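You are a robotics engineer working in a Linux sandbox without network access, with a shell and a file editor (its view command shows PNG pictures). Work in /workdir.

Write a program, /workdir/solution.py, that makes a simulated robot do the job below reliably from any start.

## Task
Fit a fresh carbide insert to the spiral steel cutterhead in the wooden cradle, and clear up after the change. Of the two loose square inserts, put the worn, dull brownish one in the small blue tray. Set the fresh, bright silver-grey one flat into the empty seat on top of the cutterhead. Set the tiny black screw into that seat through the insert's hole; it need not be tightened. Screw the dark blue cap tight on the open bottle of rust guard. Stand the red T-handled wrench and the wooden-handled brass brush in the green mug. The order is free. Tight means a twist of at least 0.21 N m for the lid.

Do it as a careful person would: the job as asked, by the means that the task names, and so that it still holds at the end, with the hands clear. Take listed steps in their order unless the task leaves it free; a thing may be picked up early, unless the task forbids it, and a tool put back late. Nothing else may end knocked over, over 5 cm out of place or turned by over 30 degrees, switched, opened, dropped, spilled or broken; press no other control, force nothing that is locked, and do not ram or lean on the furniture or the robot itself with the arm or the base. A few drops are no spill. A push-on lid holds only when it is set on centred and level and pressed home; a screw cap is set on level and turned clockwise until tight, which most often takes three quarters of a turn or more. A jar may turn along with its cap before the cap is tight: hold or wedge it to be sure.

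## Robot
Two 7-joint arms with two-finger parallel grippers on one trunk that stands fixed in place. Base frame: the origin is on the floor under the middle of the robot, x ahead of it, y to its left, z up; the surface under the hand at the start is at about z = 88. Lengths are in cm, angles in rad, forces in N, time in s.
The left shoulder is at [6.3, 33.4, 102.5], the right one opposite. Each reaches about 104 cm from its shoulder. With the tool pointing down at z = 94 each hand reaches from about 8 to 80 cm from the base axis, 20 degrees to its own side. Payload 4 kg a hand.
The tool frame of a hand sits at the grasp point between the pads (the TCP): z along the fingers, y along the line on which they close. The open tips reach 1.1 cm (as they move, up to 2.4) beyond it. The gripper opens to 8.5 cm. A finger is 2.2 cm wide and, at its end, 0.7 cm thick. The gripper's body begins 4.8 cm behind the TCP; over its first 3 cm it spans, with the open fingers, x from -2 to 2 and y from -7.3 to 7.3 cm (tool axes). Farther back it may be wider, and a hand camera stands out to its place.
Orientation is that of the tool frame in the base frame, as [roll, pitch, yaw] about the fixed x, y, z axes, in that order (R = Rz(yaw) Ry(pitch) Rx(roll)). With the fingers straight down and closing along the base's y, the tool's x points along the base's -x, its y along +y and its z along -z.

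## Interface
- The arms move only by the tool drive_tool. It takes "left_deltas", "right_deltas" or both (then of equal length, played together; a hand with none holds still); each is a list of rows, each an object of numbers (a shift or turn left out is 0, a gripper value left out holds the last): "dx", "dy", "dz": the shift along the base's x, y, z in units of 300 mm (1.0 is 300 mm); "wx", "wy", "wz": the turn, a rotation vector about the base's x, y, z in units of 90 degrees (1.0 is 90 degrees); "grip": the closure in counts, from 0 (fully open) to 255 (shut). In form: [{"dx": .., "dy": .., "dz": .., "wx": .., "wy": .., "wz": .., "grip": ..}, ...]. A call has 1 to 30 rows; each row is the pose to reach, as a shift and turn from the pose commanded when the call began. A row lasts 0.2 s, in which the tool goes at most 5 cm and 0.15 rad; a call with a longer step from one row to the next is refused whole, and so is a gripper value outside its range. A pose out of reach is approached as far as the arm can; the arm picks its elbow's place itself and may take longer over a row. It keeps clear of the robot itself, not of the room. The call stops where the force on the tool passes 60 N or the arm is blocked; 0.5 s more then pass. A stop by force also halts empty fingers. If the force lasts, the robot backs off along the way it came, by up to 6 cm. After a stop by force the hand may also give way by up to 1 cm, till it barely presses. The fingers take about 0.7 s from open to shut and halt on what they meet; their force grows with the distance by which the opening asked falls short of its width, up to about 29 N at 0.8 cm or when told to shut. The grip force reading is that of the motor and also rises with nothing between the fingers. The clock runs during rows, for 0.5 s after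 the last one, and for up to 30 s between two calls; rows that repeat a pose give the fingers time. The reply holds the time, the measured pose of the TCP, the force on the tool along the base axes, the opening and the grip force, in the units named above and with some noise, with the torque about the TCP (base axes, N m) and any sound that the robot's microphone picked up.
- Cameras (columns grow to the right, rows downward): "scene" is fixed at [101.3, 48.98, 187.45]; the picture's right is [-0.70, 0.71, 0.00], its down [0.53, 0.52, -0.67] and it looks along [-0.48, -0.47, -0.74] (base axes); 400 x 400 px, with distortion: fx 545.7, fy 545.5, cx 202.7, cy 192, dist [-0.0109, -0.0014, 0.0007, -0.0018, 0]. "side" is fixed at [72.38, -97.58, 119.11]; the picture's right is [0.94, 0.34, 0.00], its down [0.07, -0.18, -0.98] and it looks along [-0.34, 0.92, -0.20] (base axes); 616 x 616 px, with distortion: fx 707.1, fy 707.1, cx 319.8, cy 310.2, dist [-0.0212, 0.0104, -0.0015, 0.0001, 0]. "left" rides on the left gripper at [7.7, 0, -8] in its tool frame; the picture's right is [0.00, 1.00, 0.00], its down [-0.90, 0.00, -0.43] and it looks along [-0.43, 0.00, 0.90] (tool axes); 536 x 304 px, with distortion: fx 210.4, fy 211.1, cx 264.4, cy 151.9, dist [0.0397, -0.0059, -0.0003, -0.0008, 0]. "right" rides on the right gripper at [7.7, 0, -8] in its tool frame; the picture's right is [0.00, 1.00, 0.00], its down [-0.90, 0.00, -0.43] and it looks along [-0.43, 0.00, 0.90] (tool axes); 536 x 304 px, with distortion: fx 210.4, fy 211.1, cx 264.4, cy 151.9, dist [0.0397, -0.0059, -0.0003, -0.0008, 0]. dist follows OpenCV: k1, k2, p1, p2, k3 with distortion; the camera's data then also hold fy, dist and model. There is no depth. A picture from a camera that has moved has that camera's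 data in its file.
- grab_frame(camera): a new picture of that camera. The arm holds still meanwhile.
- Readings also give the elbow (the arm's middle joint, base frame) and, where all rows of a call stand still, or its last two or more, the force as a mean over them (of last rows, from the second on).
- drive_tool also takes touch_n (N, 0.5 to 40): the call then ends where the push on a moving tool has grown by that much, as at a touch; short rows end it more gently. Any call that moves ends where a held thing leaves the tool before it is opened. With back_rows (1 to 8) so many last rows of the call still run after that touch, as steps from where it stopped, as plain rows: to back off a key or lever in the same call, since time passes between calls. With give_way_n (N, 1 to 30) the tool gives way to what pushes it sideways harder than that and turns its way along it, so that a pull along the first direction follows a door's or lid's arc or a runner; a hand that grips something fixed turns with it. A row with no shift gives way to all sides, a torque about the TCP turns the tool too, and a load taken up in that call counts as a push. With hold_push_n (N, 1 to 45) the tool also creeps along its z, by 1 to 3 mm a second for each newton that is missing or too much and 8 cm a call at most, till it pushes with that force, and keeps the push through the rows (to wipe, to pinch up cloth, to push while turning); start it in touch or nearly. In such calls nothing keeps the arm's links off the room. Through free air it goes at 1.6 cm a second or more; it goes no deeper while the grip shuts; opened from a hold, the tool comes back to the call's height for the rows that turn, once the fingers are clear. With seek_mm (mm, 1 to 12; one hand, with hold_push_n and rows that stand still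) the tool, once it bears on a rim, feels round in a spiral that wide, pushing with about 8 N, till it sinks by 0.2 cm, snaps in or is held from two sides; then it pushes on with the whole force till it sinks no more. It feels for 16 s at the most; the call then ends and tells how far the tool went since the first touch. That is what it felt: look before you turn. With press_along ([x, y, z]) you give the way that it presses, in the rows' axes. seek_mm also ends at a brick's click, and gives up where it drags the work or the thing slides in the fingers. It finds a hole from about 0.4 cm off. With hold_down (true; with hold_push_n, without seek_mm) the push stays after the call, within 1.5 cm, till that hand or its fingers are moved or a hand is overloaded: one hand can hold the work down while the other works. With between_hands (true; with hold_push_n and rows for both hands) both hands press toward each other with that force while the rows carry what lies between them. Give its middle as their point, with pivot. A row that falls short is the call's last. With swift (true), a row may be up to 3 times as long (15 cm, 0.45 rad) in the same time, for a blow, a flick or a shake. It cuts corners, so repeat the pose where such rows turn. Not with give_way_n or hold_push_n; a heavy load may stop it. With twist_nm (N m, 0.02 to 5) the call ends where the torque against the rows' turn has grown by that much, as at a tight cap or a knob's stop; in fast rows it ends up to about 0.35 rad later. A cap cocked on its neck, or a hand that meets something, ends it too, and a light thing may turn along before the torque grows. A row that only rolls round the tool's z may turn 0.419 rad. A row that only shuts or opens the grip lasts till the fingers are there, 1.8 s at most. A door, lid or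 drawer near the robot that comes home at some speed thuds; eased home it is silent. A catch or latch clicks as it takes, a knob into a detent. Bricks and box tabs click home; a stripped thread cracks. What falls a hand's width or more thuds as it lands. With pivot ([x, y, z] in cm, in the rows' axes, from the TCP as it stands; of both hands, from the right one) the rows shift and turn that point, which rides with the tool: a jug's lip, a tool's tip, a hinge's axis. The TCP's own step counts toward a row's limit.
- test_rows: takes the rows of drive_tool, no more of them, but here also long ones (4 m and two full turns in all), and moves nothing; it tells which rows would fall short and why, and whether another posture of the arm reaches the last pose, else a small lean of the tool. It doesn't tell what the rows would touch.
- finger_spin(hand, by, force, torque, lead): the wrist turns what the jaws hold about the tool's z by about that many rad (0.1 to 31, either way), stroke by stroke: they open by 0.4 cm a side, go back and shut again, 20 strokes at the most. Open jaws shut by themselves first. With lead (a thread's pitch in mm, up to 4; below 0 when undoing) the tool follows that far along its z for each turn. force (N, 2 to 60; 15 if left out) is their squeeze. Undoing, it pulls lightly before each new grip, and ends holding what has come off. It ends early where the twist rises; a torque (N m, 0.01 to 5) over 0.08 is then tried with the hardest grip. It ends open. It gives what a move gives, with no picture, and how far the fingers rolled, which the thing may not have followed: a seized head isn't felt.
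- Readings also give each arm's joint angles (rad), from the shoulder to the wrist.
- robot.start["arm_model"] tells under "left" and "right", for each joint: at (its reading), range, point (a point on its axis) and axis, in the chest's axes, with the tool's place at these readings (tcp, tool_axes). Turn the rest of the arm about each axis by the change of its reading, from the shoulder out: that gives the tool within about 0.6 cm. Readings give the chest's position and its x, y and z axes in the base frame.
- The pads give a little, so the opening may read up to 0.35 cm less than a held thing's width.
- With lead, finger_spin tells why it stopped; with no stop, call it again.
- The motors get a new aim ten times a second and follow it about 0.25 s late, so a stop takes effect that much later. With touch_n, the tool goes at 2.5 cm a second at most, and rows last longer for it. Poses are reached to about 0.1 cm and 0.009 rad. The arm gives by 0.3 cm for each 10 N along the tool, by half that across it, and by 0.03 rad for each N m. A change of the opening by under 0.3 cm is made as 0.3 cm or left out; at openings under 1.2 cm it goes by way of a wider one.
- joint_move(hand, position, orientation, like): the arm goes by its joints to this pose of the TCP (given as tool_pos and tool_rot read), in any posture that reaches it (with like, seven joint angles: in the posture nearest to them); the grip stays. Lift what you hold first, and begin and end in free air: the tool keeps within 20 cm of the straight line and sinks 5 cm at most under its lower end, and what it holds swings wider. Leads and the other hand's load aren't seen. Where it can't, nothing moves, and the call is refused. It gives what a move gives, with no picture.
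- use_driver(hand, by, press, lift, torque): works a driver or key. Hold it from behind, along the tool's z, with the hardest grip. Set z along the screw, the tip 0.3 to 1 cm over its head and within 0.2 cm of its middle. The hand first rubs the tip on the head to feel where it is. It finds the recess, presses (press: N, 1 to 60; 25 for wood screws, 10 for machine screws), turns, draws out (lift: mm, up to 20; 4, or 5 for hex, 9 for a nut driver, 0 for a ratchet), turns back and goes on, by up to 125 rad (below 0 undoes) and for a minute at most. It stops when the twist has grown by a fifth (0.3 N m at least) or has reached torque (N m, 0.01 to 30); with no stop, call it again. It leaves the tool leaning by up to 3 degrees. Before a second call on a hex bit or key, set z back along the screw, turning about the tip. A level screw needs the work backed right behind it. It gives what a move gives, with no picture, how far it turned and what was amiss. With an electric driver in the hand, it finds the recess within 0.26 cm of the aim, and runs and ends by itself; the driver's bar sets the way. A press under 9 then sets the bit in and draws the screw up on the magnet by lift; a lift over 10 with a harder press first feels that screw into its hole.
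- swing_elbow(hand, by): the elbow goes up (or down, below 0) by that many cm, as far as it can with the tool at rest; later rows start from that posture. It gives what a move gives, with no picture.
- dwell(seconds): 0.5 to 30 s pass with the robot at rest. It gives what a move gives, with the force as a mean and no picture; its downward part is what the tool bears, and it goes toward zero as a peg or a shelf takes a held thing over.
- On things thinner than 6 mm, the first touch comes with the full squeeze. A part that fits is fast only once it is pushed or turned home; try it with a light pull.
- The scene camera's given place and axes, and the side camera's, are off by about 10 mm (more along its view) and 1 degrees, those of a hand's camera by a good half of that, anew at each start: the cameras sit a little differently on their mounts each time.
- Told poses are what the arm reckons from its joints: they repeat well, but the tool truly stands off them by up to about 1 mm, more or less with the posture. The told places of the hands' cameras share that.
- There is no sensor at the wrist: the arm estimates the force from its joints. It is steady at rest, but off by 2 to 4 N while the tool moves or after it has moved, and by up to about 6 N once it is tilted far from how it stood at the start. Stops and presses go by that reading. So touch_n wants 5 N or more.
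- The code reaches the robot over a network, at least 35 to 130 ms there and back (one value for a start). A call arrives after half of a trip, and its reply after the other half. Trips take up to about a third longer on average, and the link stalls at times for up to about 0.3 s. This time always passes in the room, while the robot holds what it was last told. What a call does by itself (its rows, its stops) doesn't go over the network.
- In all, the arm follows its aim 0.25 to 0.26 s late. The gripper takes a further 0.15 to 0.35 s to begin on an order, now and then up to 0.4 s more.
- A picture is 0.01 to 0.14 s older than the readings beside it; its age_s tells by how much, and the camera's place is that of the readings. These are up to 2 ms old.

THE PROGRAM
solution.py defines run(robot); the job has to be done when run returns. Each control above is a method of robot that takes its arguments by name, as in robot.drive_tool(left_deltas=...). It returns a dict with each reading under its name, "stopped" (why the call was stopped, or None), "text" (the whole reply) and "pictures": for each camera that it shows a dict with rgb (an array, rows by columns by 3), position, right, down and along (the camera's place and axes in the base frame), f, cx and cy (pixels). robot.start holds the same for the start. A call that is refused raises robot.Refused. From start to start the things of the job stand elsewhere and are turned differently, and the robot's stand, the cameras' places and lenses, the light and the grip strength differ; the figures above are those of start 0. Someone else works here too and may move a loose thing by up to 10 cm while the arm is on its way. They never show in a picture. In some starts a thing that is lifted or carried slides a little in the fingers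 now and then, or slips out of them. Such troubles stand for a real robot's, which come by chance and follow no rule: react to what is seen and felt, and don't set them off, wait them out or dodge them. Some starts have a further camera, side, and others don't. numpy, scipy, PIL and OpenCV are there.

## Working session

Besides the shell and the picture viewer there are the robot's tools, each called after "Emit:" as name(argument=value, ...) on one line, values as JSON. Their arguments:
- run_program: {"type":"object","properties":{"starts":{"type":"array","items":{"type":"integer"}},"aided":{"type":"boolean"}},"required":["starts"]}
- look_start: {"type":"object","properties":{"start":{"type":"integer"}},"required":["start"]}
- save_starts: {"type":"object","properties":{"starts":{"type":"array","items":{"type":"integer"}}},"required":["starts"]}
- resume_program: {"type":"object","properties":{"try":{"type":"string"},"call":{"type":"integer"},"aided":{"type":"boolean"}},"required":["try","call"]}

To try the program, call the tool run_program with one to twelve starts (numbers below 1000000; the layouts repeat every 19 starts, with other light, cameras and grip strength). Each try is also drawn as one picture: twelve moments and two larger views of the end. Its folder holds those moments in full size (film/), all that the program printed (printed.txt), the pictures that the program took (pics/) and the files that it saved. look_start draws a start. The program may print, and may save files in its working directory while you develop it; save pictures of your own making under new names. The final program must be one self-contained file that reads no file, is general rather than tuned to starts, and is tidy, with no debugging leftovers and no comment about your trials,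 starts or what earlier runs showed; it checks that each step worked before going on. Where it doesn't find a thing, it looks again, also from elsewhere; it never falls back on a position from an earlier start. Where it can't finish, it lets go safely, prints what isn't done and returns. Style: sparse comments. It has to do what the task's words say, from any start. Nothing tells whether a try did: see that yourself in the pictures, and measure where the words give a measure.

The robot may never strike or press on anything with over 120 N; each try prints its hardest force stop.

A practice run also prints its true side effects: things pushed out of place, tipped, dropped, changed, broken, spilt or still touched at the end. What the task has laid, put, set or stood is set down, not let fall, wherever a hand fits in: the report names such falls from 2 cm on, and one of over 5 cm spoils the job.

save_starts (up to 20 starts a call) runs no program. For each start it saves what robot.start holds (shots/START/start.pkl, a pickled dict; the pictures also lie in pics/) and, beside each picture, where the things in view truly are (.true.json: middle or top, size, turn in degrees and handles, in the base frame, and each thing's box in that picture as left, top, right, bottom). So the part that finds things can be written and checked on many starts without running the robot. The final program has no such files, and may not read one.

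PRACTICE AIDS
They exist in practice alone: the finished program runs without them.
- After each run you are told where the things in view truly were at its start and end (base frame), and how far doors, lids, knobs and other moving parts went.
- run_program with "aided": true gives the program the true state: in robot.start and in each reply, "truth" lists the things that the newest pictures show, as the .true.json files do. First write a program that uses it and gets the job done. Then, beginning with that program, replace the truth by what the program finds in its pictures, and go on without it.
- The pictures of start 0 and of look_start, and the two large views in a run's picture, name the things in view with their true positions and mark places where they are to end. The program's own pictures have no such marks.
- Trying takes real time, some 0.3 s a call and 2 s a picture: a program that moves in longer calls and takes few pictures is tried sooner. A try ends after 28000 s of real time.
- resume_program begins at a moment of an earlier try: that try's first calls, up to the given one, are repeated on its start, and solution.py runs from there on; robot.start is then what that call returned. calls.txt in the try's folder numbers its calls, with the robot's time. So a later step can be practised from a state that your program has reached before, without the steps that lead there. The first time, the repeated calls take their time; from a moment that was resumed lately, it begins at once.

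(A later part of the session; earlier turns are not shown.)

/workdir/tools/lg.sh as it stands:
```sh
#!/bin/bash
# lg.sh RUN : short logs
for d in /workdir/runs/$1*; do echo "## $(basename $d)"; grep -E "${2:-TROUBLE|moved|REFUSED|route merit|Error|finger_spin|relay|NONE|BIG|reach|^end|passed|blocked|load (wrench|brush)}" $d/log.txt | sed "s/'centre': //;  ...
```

Emit:
run_program(starts=[98,99,100,101,102,103,104,105,106,107,108,109], aided=true)

```text
start 98: the program ran to its end; ended at 480 s after 213 calls; force stops 0; side effects: none; picture: runs/058_start98/film.png
truly, at the start (base frame, cm): worn carbide insert middle [37.2, -33.9, 88.1], turned -165.0 degrees; insert tray middle [48.5, -15.0, 88.8], turned -1.0 degrees; carbide insert middle [46.1, -25.9, 88.1], turned 54.0 degrees; top insert seat top [52.9, 7.0, 95.2], turned -108.0 degrees; insert screw middle [44.0, 15.2, 88.4], turned 19.0 degrees; rust guard bottle middle [37.3, -47.3, 96.1], turned -96.0 degrees; star wrench middle [76.0, -16.7, 88.9], turned -111.0 degrees; mug top [34.3, 27.4, 88.7], turned -98.0 degrees; brass brush middle [61.1, 6.9, 88.9], turned -87.0 degrees; helical cutterhead middle [52.9, 8.0, 92.3], turned -90.0 degrees; lid middle [30.0, -25.0, 88.8], turned -90.0 degrees; cutterhead cradle middle [52.9, 7.0, 90.3], turned -90.0 degrees; polishing block middle [53.4, -26.0, 89.6], turned -5.0 degrees; mug middle [34.1, 25.6, 92.7], turned -98.0 degrees; walnut panel middle [55.9, -39.0, 88.9], turned -90.0 degrees; bench dog middle [68.4, 11.9, 89.1], turned -10.0 degrees
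truly, at the end (base frame, cm): worn carbide insert middle [48.4, -15.0, 88.5], turned 180.0 degrees; insert tray middle [48.5, -15.0, 88.8], turned -1.0 degrees; carbide insert middle [53.0, 7.0, 95.4], turned -19.0 degrees; top insert seat top [53.0, 7.0, 95.2], turned -108.0 degrees; insert screw middle [53.0, 7.0, 95.5], turned 101.0 degrees; rust guard bottle middle [37.2, -47.4, 96.1], turned -96.0 degrees; star wrench middle [33.5, 27.2, 94.3], turned 180.0 degrees; mug top [34.3, 27.4, 88.7], turned -98.0 degrees; brass brush middle [35.6, 26.8, 98.7], turned 146.0 degrees; lid middle [37.2, -47.4, 103.9], turned 2.0 degrees; beech blank middle [32.4, -63.0, 90.0], turned -85.0 degrees; wax tin lid middle [45.4, -65.0, 91.6], turned -90.0 degrees; wax tin middle [45.4, -65.0, 89.9], turned -90.0 degrees; pine board middle [41.5, 74.0, 89.4], turned -90.0 degrees; sanding block middle [53.4, -55.0, 89.5], turned -5.0 degrees; low-angle block plane middle [58.4, 63.5, 90.6], turned -86.0 degrees
all done

start 99: the program ran to its end; ended at 557 s after 255 calls; force stops 0; side effects: none; picture: runs/058_start99/film.png
truly, at the start (base frame, cm): worn carbide insert middle [33.7, 5.4, 88.1], turned 66.0 degrees; insert tray middle [24.9, 3.7, 88.8], turned -116.0 degrees; carbide insert middle [40.5, -26.4, 88.1], turned -25.0 degrees; top insert seat top [47.9, 17.0, 95.2], turned -108.0 degrees; insert screw middle [32.3, 20.2, 88.4], turned 158.0 degrees; rust guard bottle middle [22.4, -30.3, 96.1], turned 144.0 degrees; star wrench middle [70.5, -6.0, 88.9], turned -12.0 degrees; mug top [30.0, 48.2, 88.7], turned 65.0 degrees; brass brush middle [56.1, 16.9, 88.9], turned -87.0 degrees; helical cutterhead middle [47.9, 18.0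, 92.3], turned -90.0 degrees; cutterhead cradle middle [47.9, 17.0, 90.3], turned -90.0 degrees; lid middle [25.0, -15.0, 88.8], turned -90.0 degrees; polishing block middle [48.4, -16.0, 89.6], turned -5.0 degrees; bench dog middle [63.4, 22.0, 89.1], turned -10.0 degrees; waterstone middle [47.4, 46.0, 89.8], turned -90.0 degrees; mug middle [30.8, 49.8, 92.7], turned 65.0 degrees
truly, at the end (base frame, cm): worn carbide insert middle [25.0, 3.6, 88.5], turned 64.0 degrees; insert tray middle [24.9, 3.7, 88.8], turned -116.0 degrees; carbide insert middle [48.0, 17.0, 95.4], turned -17.0 degrees; top insert seat top [47.9, 17.0, 95.2], turned -108.0 degrees; insert screw middle [47.9, 17.0, 95.5], turned -149.0 degrees; rust guard bottle middle [22.4, -30.3, 96.1], turned 144.0 degrees; star wrench middle [30.8, 48.5, 94.3], turned 16.0 degrees; mug top [30.0, 48.2, 88.7], turned 65.0 degrees; brass brush middle [28.7, 48.6, 98.7], turned 59.0 degrees; mug middle [30.8, 49.8, 92.7], turned 65.0 degrees; wax tin lid middle [40.4, -55.0, 91.6], turned -90.0 degrees; beech blank middle [27.4, -53.0, 90.0], turned -85.0 degrees; lid middle [22.4, -30.3, 103.9], turned 0.0 degrees; wax tin middle [40.4, -55.0, 89.9], turned -90.0 degrees; wooden mallet middle [39.4, -71.0, 91.0], turned 2.0 degrees; waterstone middle [47.4, 46.0, 89.8], turned -90.0 degrees
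the wrench slipped out
all done

start 100: the program ran to its end; ended at 486 s after 223 calls; force stops 0; side effects: none; picture: runs/058_start100/film.png
truly, at the start (base frame, cm): worn carbide insert middle [41.7, -23.2, 88.1], turned 82.0 degrees; insert tray middle [43.5, -13.9, 88.8], turned -86.0 degrees; carbide insert middle [58.0, -17.4, 88.1], turned 152.0 degrees; top insert seat top [52.9, 2.0, 95.2], turned -108.0 degrees; insert screw middle [34.3, -30.5, 88.4], turned 27.0 degrees; rust guard bottle middle [33.7, -40.1, 96.1], turned 55.0 degrees; star wrench middle [72.7, -23.3, 88.9], turned 159.0 degrees; mug top [28.2, 32.4, 88.7], turned -11.0 degrees; brass brush middle [61.1, 1.9, 88.9], turned -87.0 degrees; helical cutterhead middle [52.9, 3.0, 92.3], turned -90.0 degrees; cutterhead cradle middle [52.9, 2.0, 90.3], turned -90.0 degrees; lid middle [30.0, -30.0, 88.8], turned -90.0 degrees; mug middle [30.0, 32.1, 92.7], turned -11.0 degrees; polishing block middle [53.4, -31.0, 89.6], turned -5.0 degrees; waterstone middle [52.4, 31.0, 89.8], turned -90.0 degrees; bench dog middle [68.4, 6.9, 89.1], turned -10.0 degrees
truly, at the end (base frame, cm): worn carbide insert middle [44.1, -8.2, 88.5], turned -41.0 degrees; insert tray middle [44.2, -8.2, 88.8], turned -87.0 degrees; carbide insert middle [53.0, 2.0, 95.4], turned 162.0 degrees; top insert seat top [52.9, 2.0, 95.2], turned -108.0 degrees; rust guard bottle middle [33.6, -40.0, 96.1], turned 59.0 degrees; star wrench middle [27.5, 32.0, 94.3], turned -167.0 degrees; mug top [28.2, 32.4, 88.7], turned -11.0 degrees; brass brush middle [29.5, 31.9, 98.7], turned 162.0 degrees; lid middle [33.6, -40.0, 103.8], turned 3.0 degrees; beech blank middle [32.4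, -68.0, 90.0], turned -85.0 degrees; wax tin lid middle [45.4, -70.0, 91.6], turned -90.0 degrees; pine board middle [41.5, 69.0, 89.4], turned -90.0 degrees; wax tin middle [45.4, -70.0, 89.9], turned -90.0 degrees; mug middle [30.0, 32.1, 92.7], turned -11.0 degrees; walnut peg middle [33.5, 84.0, 92.2], slid to 0.0 (shut 0.0, open 2.0); sanding block middle [53.4, -60.0, 89.5], turned -5.0 degrees
truly, parts that move: walnut peg slides from 0 (shut) to 20 (open) mm: 0 at the start, 0 to 0 on the way, 0 at the end
all done

start 101: the program ran to its end; ended at 513 s after 241 calls; force stops 0; side effects: none; picture: runs/058_start101/film.png
truly, at the start (base frame, cm): worn carbide insert middle [39.3, -25.0, 88.1], turned -77.0 degrees; insert tray middle [37.5, -1.6, 88.8], turned -176.0 degrees; carbide insert middle [38.4, -9.9, 88.1], turned 54.0 degrees; top insert seat top [52.9, 12.0, 95.2], turned -108.0 degrees; insert screw middle [44.9, 1.2, 88.4], turned -106.0 degrees; rust guard bottle middle [43.2, -18.6, 96.1], turned 169.0 degrees; star wrench middle [68.8, -8.9, 88.9], turned -93.0 degrees; mug top [31.4, 28.2, 88.7], turned -21.0 degrees; brass brush middle [61.1, 11.9, 88.9], turned -87.0 degrees; lid middle [30.0, -20.0, 88.8], turned -90.0 degrees; polishing block middle [53.4, -21.0, 89.6], turned -5.0 degrees; helical cutterhead middle [52.9, 13.0, 92.3], turned -90.0 degrees; mug middle [33.1, 27.5, 92.7], turned -21.0 degrees; walnut panel middle [55.9, -34.0, 88.9], turned -90.0 degrees; cutterhead cradle middle [52.9, 12.0, 90.3], turned -90.0 degrees; sanding block middle [53.4, -50.0, 89.5], turned -5.0 degrees
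truly, at the end (base frame, cm): worn carbide insert middle [37.5, -1.7, 88.5], turned 4.0 degrees; insert tray middle [37.5, -1.6, 88.8], turned -176.0 degrees; carbide insert middle [52.9, 12.0, 95.4], turned 71.0 degrees; top insert seat top [52.9, 12.0, 95.2], turned -108.0 degrees; insert screw middle [52.9, 12.0, 95.5], turned -37.0 degrees; rust guard bottle middle [43.2, -18.7, 96.1], turned 169.0 degrees; star wrench middle [30.7, 28.0, 94.5], turned -164.0 degrees; mug top [31.4, 28.2, 88.7], turned -21.0 degrees; brass brush middle [32.8, 28.5, 98.7], turned 157.0 degrees; beech blank middle [32.4, -58.0, 90.0], turned -85.0 degrees; wax tin lid middle [45.4, -60.0, 91.6], turned -90.0 degrees; wax tin middle [45.4, -60.0, 89.9], turned -90.0 degrees; pine board middle [41.5, 79.0, 89.4], turned -90.0 degrees; sanding block middle [53.4, -50.0, 89.5], turned -5.0 degrees; mug middle [33.1, 27.5, 92.7], turned -21.0 degrees; wooden mallet middle [44.4, -76.0, 91.0], turned 2.0 degrees
all done

start 102: the program ran to its end; ended at 577 s after 254 calls; force stops 0; side effects: none; picture: runs/058_start102/film.png
truly, at the start (base frame, cm): worn carbide insert middle [41.1, -16.0, 88.1], turned 37.0 degrees; insert tray middle [67.3, -18.7, 88.8], turned -171.0 degrees; carbide insert middle [31.8, -25.5, 88.1], turned 105.0 degrees; top insert seat top [52.9, 12.0, 95.2], turned -108.0 degrees; insert screw middle [27.4, 20.0, 88.4], turned -58.0 degrees; rust guard bottle middle [49.2, -7.0, 96.1], turned -75.0 degrees; star wrench middle [64.0, -9.0, 88.9], turned -90.0 degrees; mug top [26.9, 10.0, 88.7], turned -43.0 degrees; brass brush middle [61.1, 11.9, 88.9], turned -87.0 degrees; helical cutterhead middle [52.9, 13.0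, 92.3], turned -90.0 degrees; lid middle [30.0, -20.0, 88.8], turned -90.0 degrees; polishing block middle [53.4, -21.0, 89.6], turned -5.0 degrees; mug middle [28.2, 8.8, 92.7], turned -43.0 degrees; cutterhead cradle middle [52.9, 12.0, 90.3], turned -90.0 degrees; walnut panel middle [55.9, -34.0, 88.9], turned -90.0 degrees; waterstone middle [52.4, 41.0, 89.8], turned -90.0 degrees
truly, at the end (base frame, cm): worn carbide insert middle [67.3, -18.7, 88.5], turned -36.0 degrees; insert tray middle [67.3, -18.7, 88.8], turned -171.0 degrees; carbide insert middle [52.9, 12.0, 95.4], turned 162.0 degrees; top insert seat top [52.9, 12.0, 95.2], turned -108.0 degrees; insert screw middle [52.9, 12.0, 95.5], turned 85.0 degrees; rust guard bottle middle [49.2, -6.9, 96.1], turned -75.0 degrees; star wrench middle [27.4, 9.6, 94.3], turned -45.0 degrees; mug top [26.9, 10.0, 88.7], turned -43.0 degrees; brass brush middle [24.8, 11.4, 98.6], turned -31.0 degrees; beech blank middle [32.4, -58.0, 90.0], turned -85.0 degrees; wax tin lid middle [45.4, -60.0, 91.6], turned -90.0 degrees; wax tin middle [45.4, -60.0, 89.9], turned -90.0 degrees; pine board middle [41.4, 79.0, 89.4], turned -90.0 degrees; sanding block middle [53.4, -50.0, 89.5], turned -5.0 degrees; wooden mallet middle [44.4, -76.0, 91.0], turned 2.0 degrees; beeswax puck middle [56.4, -62.0, 89.1], turned -90.0 degrees
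all done

start 103: the program ran to its end; ended at 465 s after 214 calls; force stops 0; side effects: none; picture: runs/058_start103/film.png
truly, at the start (base frame, cm): worn carbide insert middle [26.6, -34.0, 88.1], turned 68.0 degrees; insert tray middle [67.3, -27.3, 88.8], turned -40.0 degrees; carbide insert middle [40.8, -31.0, 88.1], turned 167.0 degrees; top insert seat top [47.9, 7.0, 95.2], turned -108.0 degrees; insert screw middle [37.0, -9.1, 88.4], turned 65.0 degrees; rust guard bottle middle [28.9, -11.7, 96.1], turned -124.0 degrees; star wrench middle [77.7, -3.2, 88.9], turned -69.0 degrees; mug top [25.3, 2.0, 88.7], turned 80.0 degrees; brass brush middle [56.1, 6.9, 88.9], turned -87.0 degrees; helical cutterhead middle [47.9, 8.0, 92.3], turned -90.0 degrees; mug middle [25.6, 3.8, 92.7], turned 80.0 degrees; cutterhead cradle middle [47.9, 7.0, 90.3], turned -90.0 degrees; polishing block middle [48.4, -26.0, 89.6], turned -5.0 degrees; lid middle [25.0, -25.0, 88.8], turned -90.0 degrees; walnut panel middle [50.9, -39.0, 88.9], turned -90.0 degrees; bench dog middle [63.4, 11.9, 89.1], turned -10.0 degrees
truly, at the end (base frame, cm): worn carbide insert middle [67.3, -27.3, 88.5], turned -85.0 degrees; insert tray middle [67.3, -27.3, 88.8], turned -40.0 degrees; carbide insert middle [48.0, 7.0, 95.4], turned 164.0 degrees; top insert seat top [47.9, 7.0, 95.2], turned -108.0 degrees; rust guard bottle middle [28.8, -11.7, 96.1], turned -125.0 degrees; star wrench middle [25.1, 1.1, 94.4], turned -121.0 degrees; mug top [25.3, 2.0, 88.7], turned 80.0 degrees; brass brush middle [24.5, 3.8, 98.5], turned -34.0 degrees; beech blank middle [27.4, -63.0, 90.0], turned -85.0 degrees; wax tin lid middle [40.4, -65.0, 91.6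], turned -90.0 degrees; wax tin middle [40.4, -65.0, 89.9], turned -90.0 degrees; pine board middle [36.5, 74.0, 89.4], turned -90.0 degrees; sanding block middle [48.4, -55.0, 89.5], turned -5.0 degrees; low-angle block plane middle [53.4, 63.5, 90.6], turned -86.0 degrees; beeswax puck middle [51.4, -67.0, 89.1], turned -90.0 degrees; waterstone middle [47.4, 36.0, 89.8], turned -90.0 degrees
all done

start 104: the program ran to its end; ended at 839 s after 420 calls; force stops 0; side effects: none; picture: runs/058_start104/film.png
truly, at the start (base frame, cm): worn carbide insert middle [25.4, -27.8, 88.1], turned 76.0 degrees; insert tray middle [43.6, -7.6, 88.8], turned 96.0 degrees; carbide insert middle [51.4, -9.6, 88.1], turned -1.0 degrees; top insert seat top [52.9, 7.0, 95.2], turned -108.0 degrees; insert screw middle [36.2, -16.3, 88.4], turned -99.0 degrees; rust guard bottle middle [26.1, -34.7, 96.1], turned 32.0 degrees; star wrench middle [70.7, -24.1, 88.9], turned 44.0 degrees; mug top [39.3, 27.3, 88.7], turned 123.0 degrees; brass brush middle [61.1, 6.9, 88.9], turned -87.0 degrees; helical cutterhead middle [52.9, 8.0, 92.3], turned -90.0 degrees; cutterhead cradle middle [52.9, 7.0, 90.3], turned -90.0 degrees; mug middle [38.3, 28.8, 92.7], turned 123.0 degrees; lid middle [30.0, -25.0, 88.8], turned -90.0 degrees; polishing block middle [53.4, -26.0, 89.6], turned -5.0 degrees; bench dog middle [68.4, 11.9, 89.1], turned -10.0 degrees; waterstone middle [52.4, 36.0, 89.8], turned -90.0 degrees
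truly, at the end (base frame, cm): worn carbide insert middle [43.5, -7.7, 88.5], turned 96.0 degrees; insert tray middle [43.6, -7.7, 88.8], turned 96.0 degrees; carbide insert middle [52.9, 7.0, 95.4], turned 161.0 degrees; top insert seat top [52.9, 7.0, 95.2], turned -108.0 degrees; rust guard bottle middle [26.9, -36.9, 96.1], turned 36.0 degrees; star wrench middle [39.4, 27.7, 94.3], turned 104.0 degrees; mug top [39.3, 27.3, 88.7], turned 123.0 degrees; brass brush middle [39.7, 26.0, 98.7], turned 8.0 degrees; lid middle [26.9, -36.9, 103.8], turned 5.0 degrees; beech blank middle [32.4, -63.0, 90.0], turned -85.0 degrees; wax tin lid middle [45.4, -65.0, 91.6], turned -90.0 degrees; wax tin middle [45.4, -65.0, 89.9], turned -90.0 degrees; pine board middle [41.5, 74.0, 89.4], turned -90.0 degrees; sanding block middle [53.4, -55.0, 89.5], turned -5.0 degrees; low-angle block plane middle [58.4, 63.5, 90.6], turned -86.0 degrees; mug middle [38.3, 28.8, 92.7], turned 123.0 degrees
the seat is nowhere to be seen
the fresh slipped out
all done

start 105: the program ran to its end; ended at 476 s after 205 calls; force stops 0; side effects: none; picture: runs/058_start105/film.png
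truly, at the start (base frame, cm): worn carbide insert middle [21.6, 8.5, 88.1], turned 53.0 degrees; insert tray middle [36.6, -14.5, 88.8], turned -20.0 degrees; carbide insert middle [25.7, 6.1, 88.1], turned 17.0 degrees; top insert seat top [47.9, 12.0, 95.2], turned -108.0 degrees; insert screw middle [27.6, 14.7, 88.4], turned 175.0 degrees; rust guard bottle middle [25.1, -8.3, 96.1], turned -158.0 degrees; star wrench middle [60.0, -13.4, 88.9], turned 13.0 degrees; mug top [25.4, 41.4, 88.7], turned -8.0 degrees; brass brush middle [56.1, 11.9, 88.9], turned -87.0 degrees; helical cutterhead middle [47.9, 13.0, 92.3], turned -90.0 degrees; cutterhead cradle middle [47.9, 12.0, 90.3], turned -90.0 degrees; lid middle [25.0, -20.0, 88.8], turned -90.0 degrees; polishing block middle [48.4, -21.0, 89.6], turned -5.0 degrees; waterstone middle [47.4, 41.0, 89.8], turned -90.0 degrees; bench dog middle [63.4, 16.9, 89.1], turned -10.0 degrees; mug middle [27.2, 41.1, 92.7], turned -8.0 degrees
truly, at the end (base frame, cm): worn carbide insert middle [36.7, -14.5, 88.5], turned -110.0 degrees; insert tray middle [36.6, -14.5, 88.8], turned -20.0 degrees; carbide insert middle [47.9, 12.0, 95.4], turned 72.0 degrees; top insert seat top [47.9, 12.0, 95.2], turned -108.0 degrees; insert screw middle [47.9, 12.0, 95.5], turned -154.0 degrees; rust guard bottle middle [25.1, -8.4, 96.1], turned -157.0 degrees; star wrench middle [24.8, 41.6, 94.5], turned 154.0 degrees; mug top [25.4, 41.4, 88.7], turned -8.0 degrees; brass brush middle [26.9, 40.7, 98.7], turned 79.0 degrees; wax tin lid middle [40.4, -60.0, 91.6], turned -90.0 degrees; beech blank middle [27.4, -58.0, 90.0], turned -85.0 degrees; mug middle [27.2, 41.1, 92.7], turned -8.0 degrees; wax tin middle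 [40.4, -60.0, 89.9], turned -90.0 degrees; sanding block middle [48.4, -50.0, 89.5], turned -5.0 degrees; beeswax puck middle [51.4, -62.0, 89.1], turned -90.0 degrees; wooden mallet middle [39.4, -76.0, 91.0], turned 2.0 degrees
all done

start 106: the program ran to its end; ended at 525 s after 241 calls; force stops 0; side effects: none; picture: runs/058_start106/film.png
truly, at the start (base frame, cm): worn carbide insert middle [39.8, -5.7, 88.1], turned -79.0 degrees; insert tray middle [59.5, -6.9, 88.8], turned 148.0 degrees; carbide insert middle [41.0, -9.5, 88.1], turned 176.0 degrees; top insert seat top [47.9, 17.0, 95.2], turned -108.0 degrees; insert screw middle [48.4, -4.0, 88.4], turned 1.0 degrees; rust guard bottle middle [27.4, -37.8, 96.1], turned -112.0 degrees; star wrench middle [76.7, -12.3, 88.9], turned -73.0 degrees; mug top [32.2, 33.7, 88.7], turned -110.0 degrees; brass brush middle [56.1, 16.9, 88.9], turned -87.0 degrees; helical cutterhead middle [47.9, 18.0, 92.3], turned -90.0 degrees; cutterhead cradle middle [47.9, 17.0, 90.3], turned -90.0 degrees; mug middle [31.6, 32.0, 92.7], turned -110.0 degrees; lid middle [25.0, -15.0, 88.8], turned -90.0 degrees; polishing block middle [48.4, -16.0, 89.6], turned -5.0 degrees; bench dog middle [64.2, 5.9, 89.1], turned 5.0 degrees; bench dog middle [63.4, 21.9, 89.1], turned -10.0 degrees
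truly, at the end (base frame, cm): worn carbide insert middle [39.8, -5.7, 88.1], turned -79.0 degrees; insert tray middle [59.5, -6.9, 88.8], turned 148.0 degrees; carbide insert middle [47.9, 17.0, 95.4], turned 162.0 degrees; top insert seat top [47.9, 17.0, 95.2], turned -108.0 degrees; insert screw middle [47.9, 17.0, 95.5], turned -31.0 degrees; rust guard bottle middle [27.4, -37.8, 96.1], turned -112.0 degrees; star wrench middle [31.5, 33.4, 94.3], turned -167.0 degrees; mug top [32.2, 33.7, 88.7], turned -110.0 degrees; brass brush middle [32.9, 32.7, 98.7], turned 29.0 degrees; lid middle [27.4, -37.8, 103.9], turned -134.0 degrees; wax tin lid middle [40.4, -55.0, 91.6], turned -90.0 degrees; beech blank middle [27.4, -53.0, 90.0], turned -85.0 degrees; wax tin middle [40.4, -55.0, 89.9], turned -90.0 degrees; wooden mallet middle [39.4, -71.0, 91.0], turned 2.0 degrees; waterstone middle [47.4, 46.0, 89.8], turned -90.0 degrees; mug middle [31.6, 32.0, 92.7], turned -110.0 degrees
no way to get at the worn
no way to get at the worn
no way to get at the worn
no way to get at the worn
no way to get at the worn
no way to get at the worn
no way to get at the worn
no way to get at the worn
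not done: worn

start 107: the program ran to its end; ended at 505 s after 232 calls; force stops 0; side effects: none; picture: runs/058_start107/film.png
truly, at the start (base frame, cm): worn carbide insert middle [26.7, -10.4, 88.1], turned 45.0 degrees; insert tray middle [43.4, -29.2, 88.8], turned -123.0 degrees; carbide insert middle [50.5, -8.4, 88.1], turned 64.0 degrees; top insert seat top [52.9, 12.0, 95.2], turned -108.0 degrees; insert screw middle [42.9, -14.9, 88.4], turned 164.0 degrees; rust guard bottle middle [41.9, -41.7, 96.1], turned 177.0 degrees; star wrench middle [78.1, -21.3, 88.9], turned -91.0 degrees; mug top [30.1, 26.3, 88.7], turned 41.0 degrees; brass brush middle [61.1, 11.9, 88.9], turned -87.0 degrees; helical cutterhead middle [52.9, 13.0, 92.3], turned -90.0 degrees; cutterhead cradle middle [52.9, 12.0, 90.3], turned -90.0 degrees; lid middle [30.0, -20.0, 88.8], turned -90.0 degrees; bench dog middle [69.2, 0.9, 89.1], turned 5.0 degrees; mug middle [31.5, 27.5, 92.7], turned 41.0 degrees; bench dog middle [68.4, 16.9, 89.1], turned -10.0 degrees; polishing block middle [53.4, -21.0, 89.6], turned -5.0 degrees
truly, at the end (base frame, cm): worn carbide insert middle [43.3, -29.2, 88.5], turned 57.0 degrees; insert tray middle [43.4, -29.2, 88.8], turned -123.0 degrees; carbide insert middle [53.0, 12.0, 95.4], turned 72.0 degrees; top insert seat top [52.9, 12.0, 95.2], turned -108.0 degrees; insert screw middle [52.9, 12.0, 95.5], turned 148.0 degrees; rust guard bottle middle [42.0, -41.6, 96.1], turned 179.0 degrees; star wrench middle [29.5, 25.9, 94.3], turned -151.0 degrees; mug top [30.1, 26.3, 88.7], turned 41.0 degrees; brass brush middle [32.3, 25.6, 98.6], turned 135.0 degrees; lid middle [42.0, -41.6, 103.9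], turned -44.0 degrees; beech blank middle [32.4, -58.0, 90.0], turned -85.0 degrees; wax tin lid middle [45.4, -60.0, 91.6], turned -90.0 degrees; wax tin middle [45.4, -60.0, 89.9], turned -90.0 degrees; pine board middle [41.5, 79.0, 89.4], turned -90.0 degrees; sanding block middle [53.4, -50.0, 89.5], turned -5.0 degrees; wooden mallet middle [44.4, -76.0, 91.0], turned 2.0 degrees
all done

start 108: the program ran to its end; ended at 518 s after 233 calls; force stops 0; side effects: none; picture: runs/058_start108/film.png
truly, at the start (base frame, cm): worn carbide insert middle [31.6, -6.3, 88.1], turned 89.0 degrees; insert tray middle [71.2, -30.9, 88.8], turned -45.0 degrees; carbide insert middle [29.1, -11.7, 88.1], turned 82.0 degrees; top insert seat top [52.9, 7.0, 95.2], turned -108.0 degrees; insert screw middle [41.4, 11.0, 88.4], turned -79.0 degrees; rust guard bottle middle [27.0, -35.4, 96.1], turned -160.0 degrees; star wrench middle [83.0, -13.6, 88.9], turned 180.0 degrees; mug top [33.3, 28.5, 88.7], turned 17.0 degrees; brass brush middle [61.1, 6.9, 88.9], turned -87.0 degrees; helical cutterhead middle [52.9, 8.0, 92.3], turned -90.0 degrees; cutterhead cradle middle [52.9, 7.0, 90.3], turned -90.0 degrees; lid middle [30.0, -25.0, 88.8], turned -90.0 degrees; mug middle [35.0, 29.0, 92.7], turned 17.0 degrees; polishing block middle [53.4, -26.0, 89.6], turned -5.0 degrees; walnut panel middle [55.9, -39.0, 88.9], turned -90.0 degrees; bench dog middle [68.4, 11.9, 89.1], turned -10.0 degrees
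truly, at the end (base frame, cm): worn carbide insert middle [71.2, -30.9, 88.5], turned 45.0 degrees; insert tray middle [71.2, -30.9, 88.8], turned -45.0 degrees; carbide insert middle [52.9, 7.0, 95.4], turned 162.0 degrees; top insert seat top [52.9, 7.0, 95.2], turned -108.0 degrees; insert screw middle [52.9, 7.0, 95.5], turned -10.0 degrees; rust guard bottle middle [26.9, -35.2, 96.1], turned -163.0 degrees; star wrench middle [32.3, 29.1, 94.3], turned 177.0 degrees; mug top [33.3, 28.5, 88.7], turned 17.0 degrees; brass brush middle [34.1, 28.0, 98.7], turned -2.0 degrees; lid middle [26.9, -35.2, 103.8], turned -2.0 degrees; beech blank middle [32.4, -63.0, 90.0], turned -85.0 degrees; wax tin lid middle [45.4, -65.0, 91.6], turned -90.0 degrees; wax tin middle [45.4, -65.0, 89.9], turned -90.0 degrees; sanding block middle [53.4, -55.0, 89.5], turned -5.0 degrees; mug middle [35.0, 29.0, 92.7], turned 17.0 degrees; beeswax puck middle [56.4, -67.0, 89.1], turned -90.0 degrees
all done

start 109: the program ran to its end; ended at 517 s after 240 calls; force stops 0; side effects: none; picture: runs/058_start109/film.png
truly, at the start (base frame, cm): worn carbide insert middle [33.8, -7.9, 88.1], turned 175.0 degrees; insert tray middle [50.5, -13.9, 88.8], turned -169.0 degrees; carbide insert middle [35.0, -37.5, 88.1], turned 43.0 degrees; top insert seat top [52.9, 7.0, 95.2], turned -108.0 degrees; insert screw middle [31.8, -8.9, 88.4], turned -147.0 degrees; rust guard bottle middle [36.3, -48.8, 96.1], turned -80.0 degrees; star wrench middle [70.7, -23.6, 88.9], turned 22.0 degrees; mug top [36.8, 25.6, 88.7], turned -172.0 degrees; brass brush middle [61.1, 6.9, 88.9], turned -87.0 degrees; helical cutterhead middle [52.9, 8.0, 92.3],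 turned -90.0 degrees; cutterhead cradle middle [52.9, 7.0, 90.3], turned -90.0 degrees; lid middle [30.0, -25.0, 88.8], turned -90.0 degrees; mug middle [35.0, 25.3, 92.7], turned -172.0 degrees; bench dog middle [69.2, -4.1, 89.1], turned 5.0 degrees; bench dog middle [68.4, 11.9, 89.1], turned -10.0 degrees; polishing block middle [53.4, -26.0, 89.6], turned -5.0 degrees
truly, at the end (base frame, cm): worn carbide insert middle [50.6, -13.9, 88.5], turned -124.0 degrees; insert tray middle [50.5, -13.9, 88.8], turned -169.0 degrees; carbide insert middle [52.9, 7.0, 95.4], turned 72.0 degrees; top insert seat top [52.9, 7.0, 95.2], turned -108.0 degrees; rust guard bottle middle [36.2, -48.9, 96.1], turned -77.0 degrees; star wrench middle [36.8, 26.3, 94.3], turned 90.0 degrees; mug top [36.8, 25.6, 88.7], turned -172.0 degrees; brass brush middle [36.6, 24.3, 98.7], turned 16.0 degrees; lid middle [36.2, -48.9, 103.9], turned 4.0 degrees; beech blank middle [32.4, -63.0, 90.0], turned -85.0 degrees; wax tin lid middle [45.4, -65.0, 91.6], turned -90.0 degrees; wax tin middle [45.4, -65.0, 89.9], turned -90.0 degrees; sanding block middle [53.4, -55.0, 89.5], turned -5.0 degrees; beeswax puck middle [56.4, -67.0, 89.1], turned -90.0 degrees; mug middle [35.0, 25.3, 92.7], turned -172.0 degrees; wooden mallet middle [44.4, -81.0, 91.0], turned 2.0 degrees
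all done
```

```bash
cd /workdir; tools/lg.sh 058 "TROUBLE|moved|REFUSED|Error|NONE|BIG|reach|^end|leant" 160; echo; sed -n 1,60p runs/058_start106/log.txt | cut -c1-200
```

```text
## 058_start100
   !! moved insert tray [43.5, -13.9, 88.8] -> [44.2, -8.3, 88.8] yaw -86.0 -87.0 tilt 0
end # 223 t 485.6 cpu 38.4 views 59
## 058_start101
  sight mug v47 score 0.61 at [31.5 27. ] yaw -18 err [ 0.14 -1.19] 3 BIG
  locate mug 1 NONE true {[33.1, 27.5, 92.7], yaw: -21.0, tilt: 0, z: [88.0, 97.5]} cpu 0.04
  sight mug v50 NONE true {[33.1, 27.5, 92.7], yaw: -21.0, tilt: 0, z: [88.0, 97.5]}
  sight mug v55 score 0.66 at [31.4 27.3] yaw 0 err [ 0.09 -0.83] 21 BIG
end # 241 t 512.6 cpu 37.73 views 70
## 058_start102
  locate worn 1 NONE true {[49.8, -15.9, 88.1], yaw: 59.0, tilt: 0, z: [88.0, 88.2]} cpu 0.17
  sight worn v20 NONE true {[49.8, -15.9, 88.1], yaw: 59.0, tilt: 0, z: [88.0, 88.2]}
end # 254 t 577.2 cpu 39.35 views 62
## 058_start103
end # 214 t 464.7 cpu 35.41 views 56
## 058_start104
  locate seat 12 NONE true {yaw: -108.0} cpu 3.85
  locate worn 1 NONE true {[25.4, -27.8, 88.1], yaw: 76.0, tilt: 0, z: [88.0, 88.2]} cpu 0.2
  sight worn v19 NONE true {[25.4, -27.8, 88.1], yaw: 76.0, tilt: 0, z: [88.0, 88.2]}
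   !! moved rust guard bottle [26.0, -34.7, 96.1] -> [26.2, -35.2, 96.1] yaw 31.0 32.0 tilt 0
   !! moved lid [26.0, -34.7, 103.8] -> [26.2, -35.2, 103.8] yaw 0.0 0.0 tilt 0
   !! moved rust guard bottle [26.2, -35.2, 96.1] -> [26.9, -36.9, 96.1] yaw 32.0 36.0 tilt 0
   !! moved lid [26.2, -35.2, 103.8] -> [26.9, -36.9, 103.8] yaw 0.0 5.0 tilt 0
  locate seat 12 NONE true {yaw: -108.0} cpu 3.03
  locate seat 12 NONE true {yaw: -108.0} cpu 3.29
  TROUBLE in find the seat is nowhere to be seen
  TROUBLE in approach the seat is nowhere to be seen
  TROUBLE in take the seat is nowhere to be seen
  locate seat 12 NONE true {yaw: -108.0} cpu 2.98
  TROUBLE in take the fresh slipped out
end # 420 t 839.4 cpu 55.15 views 117
## 058_start105
end # 205 t 476.2 cpu 35.03 views 56
## 058_start106
  locate worn 12 score 0.50 at [ 81.2 -10.9] yaw 55 err [41.41 -5.17] 44 BIG cpu 1.83
  locate worn 1 NONE true {[39.8, -5.7, 88.1], yaw: -79.0, tilt: 0, z: [88.0, 88.2]} cpu 0.23
  sight worn v19 NONE true {[39.8, -5.7, 88.1], yaw: -79.0, tilt: 0, z: [88.0, 88.2]}
  locate worn 2 NONE true {[39.8, -5.7, 88.1], yaw: -79.0, tilt: 0, z: [88.0, 88.2]} cpu 0.4
  locate worn 3 score 0.83 at [ 84.5 -22.5] yaw 11 err [ 44.67 -16.81] 0 BIG cpu 0.56
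  locate worn 1 NONE true {[39.8, -5.7, 88.1], yaw: -79.0, tilt: 0, z: [88.0, 88.2]} cpu 0.19
  sight worn v23 NONE true {[39.8, -5.7, 88.1], yaw: -79.0, tilt: 0, z: [88.0, 88.2]}
  locate worn 2 score 0.65 at [ 97.4 -22.7] yaw 65 err [ 57.63 -17.  ] -36 BIG cpu 0.42
  TROUBLE in approach no way to get at the worn
  TROUBLE in take no way to get at the worn
  TROUBLE in approach no way to get at the worn
  TROUBLE in take no way to get at the worn
  TROUBLE in approach no way to get at the worn
  TROUBLE in take no way to get at the worn
  TROUBLE in approach no way to get at the worn
  TROUBLE in take no way to get at the worn
  TROUBLE in approach no way to get at the worn
  TROUBLE in take no way to get at the worn
  TROUBLE in approach no way to get at the worn
  TROUBLE in take no way to get at the worn
  TROUBLE in approach no way to get at the worn
  TROUBLE in take no way to get at the worn
  TROUBLE in approach no way to get at the worn
  TROUBLE in take no way to get at the worn
end # 241 t 525.3 cpu 36.93 views 58
## 058_start107
  sight brush v49 NONE true {[63.7, 2.7, 88.9], yaw: -87.0, tilt: 90, z: [88.0, 89.8]}
end # 232 t 504.7 cpu 40.03 views 60
## 058_start108
   !! moved star wrench [32.5, 28.6, 94.6] -> [32.3, 29.1, 94.3] yaw 180.0 177.0 tilt 58
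end # 233 t 517.7 cpu 36.3 views 58
## 058_start109
end # 240 t 517.1 cpu 37.49 views 62
## 058_start98
end # 213 t 480.2 cpu 34.98 views 56
## 058_start99
  sight wrench v42 NONE true {[67.2, -13.7, 88.9], yaw: -6.0, tilt: 1, z: [87.8, 90.0]}
end # 255 t 556.7 cpu 41.43 views 67

  reset right [-0.18  0.21  0.04  0.99 -0.01  1.94  0.02]
  reset left [-0.16  0.21  0.06  0.99 -0.01  1.94  0.01]
  calibrated left 1.0 wood [5.12 0.27 0.01]
  calibrated right 1.0 wood [5.16 0.34 0.  ]
  locate cap 12 score 0.97 at [ 25.2 -15. ] yaw 0 err [ 0.21 -0.03] 0 cpu 1.38
  locate bottle 12 score 0.83 at [ 27.3 -37.9] yaw 0 err [-0.06 -0.08] -0 cpu 2.03
  locate tray 12 score 0.98 at [59.5 -6.8] yaw -32 err [0.03 0.08] 0 cpu 0.95
  locate mug 12 score 0.96 at [32.2 33.7] yaw 252 err [-0.07 -0.06] 2 cpu 1.66
  locate seat 12 score 0.99 at [48.  17.1] yaw -18 err [0.01 0.05] 0 cpu 3.8
  locate worn 12 score 0.50 at [ 81.2 -10.9] yaw 55 err [41.41 -5.17] 44 BIG cpu 1.83
  locate fresh 12 score 0.87 at [41.1 -9.5] yaw 86 err [0.08 0.  ] -0 cpu 1.85
  locate screw 12 score 0.98 at [48.4 -3.9] yaw 0 err [-0.02  0.07] -0 cpu 1.84
  locate wrench 12 score 0.95 at [ 82.4 -10.5  89. ] ypr [-164.    0.    0.] err [-0.02  0.09  0.02] -1 tilt 1 z [87.8, 90.0] cpu 2.33
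  locate brush 12 score 0.88 at [55.9  7.  88.9] ypr [ 93.   0. 180.] err [0.03 0.1  0.  ] -0 tilt 90 z [88.0, 89.8] cpu 7.73
== step cap #34 t 63.0
  sight cap v12 score 1.00 at [ 25.1 -15. ] yaw 0 err [0.08 0.02] 0
  sight cap v13 score 1.00 at [ 25.1 -15. ] yaw 0 err [0.08 0.  ] 0
  plan cap right 1.07 True [ 25.1 -15.   90.4] yaw 0 lean 0 cpu 0.56
  feel False right #40 t 98.3 [ 25.04 -15.02  90.62] F [1.6 0.4 2.3] open 4.57 0.0
  load cap v14 share 0.97 [-0.03 -0.    1.06] pitch -0.0 err [0.01 0.03 0.02] tilt 0 open 2.95 21.7
  took right #44 t 103.1 [ 25.14 -14.93  93.64] F [ 0.1  1.9 -0.4] open 2.95 21.7
  sight bottle v15 score 0.79 at [ 27.4 -37.7] yaw 0 err [0.05 0.05] -0
  raised elbow left 3.81 -> 0.52 [ 0.6   0.83 -0.26  1.42 -1.2   1.01  2.09]
  sight bottle v16 score 0.81 at [ 27.4 -37.7] yaw 0 err [0.05 0.06] -0
  hold [ 27.4 -37.7  95. ] yaw -120 lean 66
  holding left #54 t 123.9 [ 27.44 -37.75  95.01] F [0.5 1.3 0.4] open 5.69 21.2
  sight bottle v17 score 0.81 at [ 27.5 -37.7] yaw 0 err [0.1  0.08] -0
   # 57 drive_tool 127.7 ['stopped in row 6 (right hand): touch']
  feel True right #57 t 127.7 [ 27.47 -37.76 106.93] F [2.1 1.  3.4] open 2.95 22.0
   # 58 drive_tool 133.4 ['the right tool went since the first touch: [-0.27, -0.08, -0.9]', 'stopped in row 2 (right hand): it sank and bears again, or is held from two sides; the commanded pose is n
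   keys ['stopped', 'text', 'time_s', 'chest position', 'chest axes', 'fingers rolled', 'strokes', 'truth', 'pictures']
   # 59 finger_spin 171.9 ['fingers rolled: 4.346', 'strokes: 4', 'stopped: the twist at the wrist rose to the torque asked for']
  confirm cap v18 share 0.8 off [-0.05 -0.04]
   result cap {'centre': [27.4, -37.8, 103.9], 'yaw': -134.0, 'tilt': 0, 'foot_top_z': [103.1, 104.7]}
== step worn #64 t 178.3
  locate worn 1 NONE true {'centre': [39.8, -5.7, 88.1], 'yaw': -79.0, 'tilt': 0, 'foot_top_z': [88.0, 88.2]} cpu 0.23
  sight worn v19 NONE true {'centre': [39.8, -5.7, 88.1], 'yaw': -79.0, 'tilt': 0, 'foot_top_z': [88.0, 88.2]}
  locate worn 2 NONE true {'centre': [39.8, -5.7, 88.1], 'yaw': -79.0, 'tilt': 0, 'foot_top_z': [88.0, 88.2]} cpu 0.4
  reset right [-0.17  0.21  0.06  1.   -0.02  1.94  0.02]
  locate worn 3 score 0.83 at [ 84.5 -22.5] yaw 11 err [ 44.67 -16.81] 0 BIG cpu 0.56
  locate worn 1 NONE true {'centre': [39.8, -5.7, 88.1], 'yaw': -79.0, 'tilt': 0, 'foot_top_z': [88.0, 88.2]} cpu 0.19
  sight worn v23 NONE true {'centre': [39.8, -5.7, 88.1], 'yaw': -79.0, 'tilt': 0, 'foot_top_z': [88.0, 88.2]}
  locate worn 2 score 0.65 at [ 97.4 -22.7] yaw 65 err [ 57.63 -17.  ] -36 BIG cpu 0.42
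  TROUBLE in approach no way to get at the worn
  TROUBLE in take no way to get at the worn
== step worn #88 t 230.1
  TROUBLE in approach no way to get at the worn
  TROUBLE in take no way to get at the worn
== step worn #90 t 232.2
  TROUBLE in approach no way to get at the worn
  TROUBLE in take no way to get at the worn
== step worn #92 t 234.3
  TROUBLE in approach no way to get at the worn
  TROUBLE in take no way to get at the worn
== step worn #94 t 236.4
  TROUBLE in approach no way to get at the worn
  TROUBLE in take no way to get at the worn
== step worn #96 t 238.5
  TROUBLE in approach no way to get at the worn
  TROUBLE in take no way to get at the worn
```

```bash
cd /workdir; cat src/x_dev.py | sed -n 60,156p
```

```text
    def g(self,*a):
        DEV['cur']=nm or a[0]; log('== step',DEV['cur'],'#%d'%DEV['n'],'t',self.state['time_s'])
        r=f(self,*a); log('   result',DEV['cur'],tell(DEV['cur'])); return r
    setattr(Job,fn,g)
step_log('close_bottle','cap');step_log('discard_worn','worn');step_log('seat_insert','fresh');step_log('seat_screw','screw');step_log('stand')
def split_attitude(R):
    axis = np.cross(-UP, R[:, 2])
    swing = unit(axis) * math.atan2(norm(axis), -R[2, 2])
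    return swing, bearing((turn(-swing) @ R)[:, 0])
def desc(pose):
    s,y=split_attitude(pose[1]); return f'{np.round(pose[0],1)} yaw {math.degrees(y):.0f} lean {math.degrees(norm(s)):.0f}'
wrap_log(Job,'approach',lambda s,r,a,t:log('  plan',r.name,r.arm.side,float(r.score),r.direct,desc(r.pose),'cpu',t))
wrap_log(Job,'take',lambda s,r,a,t:st(r,'took'))
wrap_log(Job,'relay_spot',lambda s,r,a,t:log('  relay',r.p,math.degrees(r.yaw),'cpu',t))
wrap_log(Job,'steady_bottle',lambda s,r,a,t:(log('  hold',desc(r)),st(a[0],'holding')))
wrap_log(Job,'squeeze_lightly',lambda s,r,a,t:st(a[0],'squeezed'))
wrap_log(Arm,'feel',lambda s,r,a,t:st(s,f'feel {r}'))
wrap_log(Arm,'raise_elbow',lambda s,r,a,t:DEV['sagged'] and log('  raised elbow',s.side,DEV['sagged'],'->',float(s.chain.sag(s.pose,s.read('elbow'))),s.read('joint angles')))
_re=Arm.raise_elbow
def raise_elbow(self):
    g=float(self.chain.sag(self.pose,self.read('elbow'))); DEV['sagged']=g if g>3 else 0; _re(self)
Arm.raise_elbow=raise_elbow
wrap_log(Arm,'reset',lambda s,r,a,t:log('  reset',s.side,s.read('joint angles')))
_grip=Arm.grip
def grip(self,width,rows=1,**k):
    _grip(self,width,rows,**k)
    if rows==4 and (width<1.7 and DEV.get('cur')!='screw' or width<1.2): log('    squeeze',width,self.opening,self.squeeze,self.pose[0][2])
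Arm.grip=grip
_route=Arm.route
def route(self,q,start,goal,*a):
    r=_route(self,q,start,goal,*a)
    if r[0]<0: log('  route merit',self.side,float(r[0]),desc(start),'->',desc(goal))
    return r
Arm.route=route
def true_spot(name,T=None):
    T=T or DEV['truth']
    t=T.get(TN[name])
    if name=='mug' and t is None:
        t=T['mug_top']; return Spot(at_height(t['top'],BENCH+MUG_TALL),math.radians(t['yaw']))
    if t is None: return None
    c=np.array(t.get('centre',t.get('top')),float); y=math.radians(t['yaw'])
    if name in('worn','fresh'): return Spot(at_height(c,BENCH+INSERT_THICK) if c[2]<88.2 else c+UP*0.12,y)
    if name=='seat': return Spot(at_height(c+[0.04,0,0],BENCH+SEAT_HIGH),y+PI/2)
    if name=='mug':
        return Spot(at_height(c-heading(y)*1.87,BENCH+MUG_TALL),y)
    if name=='wrench': return Spot(at_height(c+heading(y+PI/2)*6,BENCH+0.97),y-PI/2)
    if name=='brush': return Spot(at_height(c+heading(y)*10-heading(y+PI/2)*0.75,BENCH+0.9),y+PI,0,0,PI)
    return Spot(at_height(c,t['foot_top_z'][1]),y)
def err(name,spot):
    try: t=true_spot(name)
    except Exception: t=None
    if spot is None: return 'NONE'+(' true %s'%tell(name) if t else '')
    if name in RODS and t:
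        tr=DEV['truth'][TN[name]]; d=moved(np.array([6,0,-0.05] if name=='wrench' else [10,0.75,0]),frame_of(spot))-tr['centre']
        return f"score {spot.score:.2f} at {np.round(spot.p,1)} ypr {np.degrees(spot[1:2]+spot[3:]).round()} err {np.round(d,2)} {math.degrees(wrap(spot.yaw-t.yaw,PI)):.0f} tilt {tr['tilt']} z {tr['foot_top_z']}"+(' BIG' if norm(d)>0.5 else '')
    e=f'score {spot.score:.2f} at {np.round(spot.p[:2],1)} yaw {math.degrees(spot.yaw):.0f}'
    if t: e+=f' err {np.round((spot.p-t.p)[:2],2)} {math.degrees(wrap(spot.yaw-t.yaw,SYMMETRY[name])):.0f}'+(' BIG' if apart(spot.p,t.p)>0.45 else '')
    return e
def tagged(fn,pick):
    f=getattr(Cell,fn)
    def g(self,*a,**k):
        DEV['what']=pick(a); return f(self,*a,**k)
    setattr(Cell,fn,g)
wrap_log(Cell,'inspect_screw',lambda s,r,a,t:log('  inspect',r.p,'score',r.score,'pitch',r.pitch,'yaw',math.degrees(r.yaw),tell('screw'),'cpu',t))
for fn in ('sight','find','confirm','confirm_standing'): tagged(fn,lambda a:a[0])
tagged('measure_load',lambda a:a[0].held.name)
wrap_log(Cell,'sight',lambda s,r,a,t:log('  sight',a[0],'v%d'%(len(DEV['views'])-1),err(a[0],r)))
wrap_log(Cell,'locate',lambda s,r,a,t:log('  locate',a[0],len(a[1]),err(a[0],r),'cpu',t))
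wrap_log(Cell,'confirm'); wrap_log(Cell,'confirm_standing'); wrap_log(Cell,'find')
_snap=snap
def snap(*a):
    r=_snap(*a); DEV['snap']=r; return r
def load_log(s,r,a,t):
    arm=a[0]; n=arm.held.name; tr=DEV['truth'].get(TN[n]); e=''
    if tr and TN[n] in DEV['new']:
        c=arm.pose[1].T@(np.array(tr['centre'])-arm.pose[0]); m=arm.grasp[0]+arm.grasp[1]@({'wrench':[6,0,0],'brush':[10,0.75,0]}.get(n,[0,0,-TOPS[n]/2]))
        e=f"err {np.round(m-c,2)} tilt {tr['tilt']}"
    log('  load',n,'v%d'%(len(DEV['views'])-1),'share',float(r),arm.grasp[0],'pitch',math.degrees(math.asin(arm.grasp[1][2,0])),e,'open',arm.opening,arm.squeeze)
wrap_log(Cell,'measure_load',load_log)
_confirm=Cell.confirm
def confirm(self,name,arm,spot,within):
    try: return _confirm(self,name,arm,spot,within)
    finally: log('  confirm',name,'v%d'%(len(DEV['views'])-1),'share',DEV['snap'][1],'off',(DEV['snap'][0][0]-spot.p)[:2],*(['seat off',(DEV['snap'][0][0]-self.spots['seat'].p)[:2],tell(name)] if name in('fresh','screw') else []))
Cell.confirm=confirm
_standing=standing
def standing(*a):
    r=_standing(*a); log('  standing',a[0],float(r[1]),'foot',r[0][0]-a[2].p,'lean',math.degrees(math.acos(r[0][1][2,0]))); return r
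wrap_log(Arm,'calibrate',lambda s,r,a,t:log('  calibrated',s.side,DEV['snap'][1],'wood',s.wood))
_run=run
def run(robot):
    note_truth(robot.start)
    try: _run(robot)
    except Exception:
        log(traceback.format_exc()); print(traceback.format_exc()[-600:])
    finally:
        log('end #',DEV['n'],'t',DEV['cell'].state['time_s'],'cpu',time.process_time(),'views',len(DEV['views']))
        pickle.dump((DEV['views'],DEV['truth']),open('views.pkl','wb'))
```

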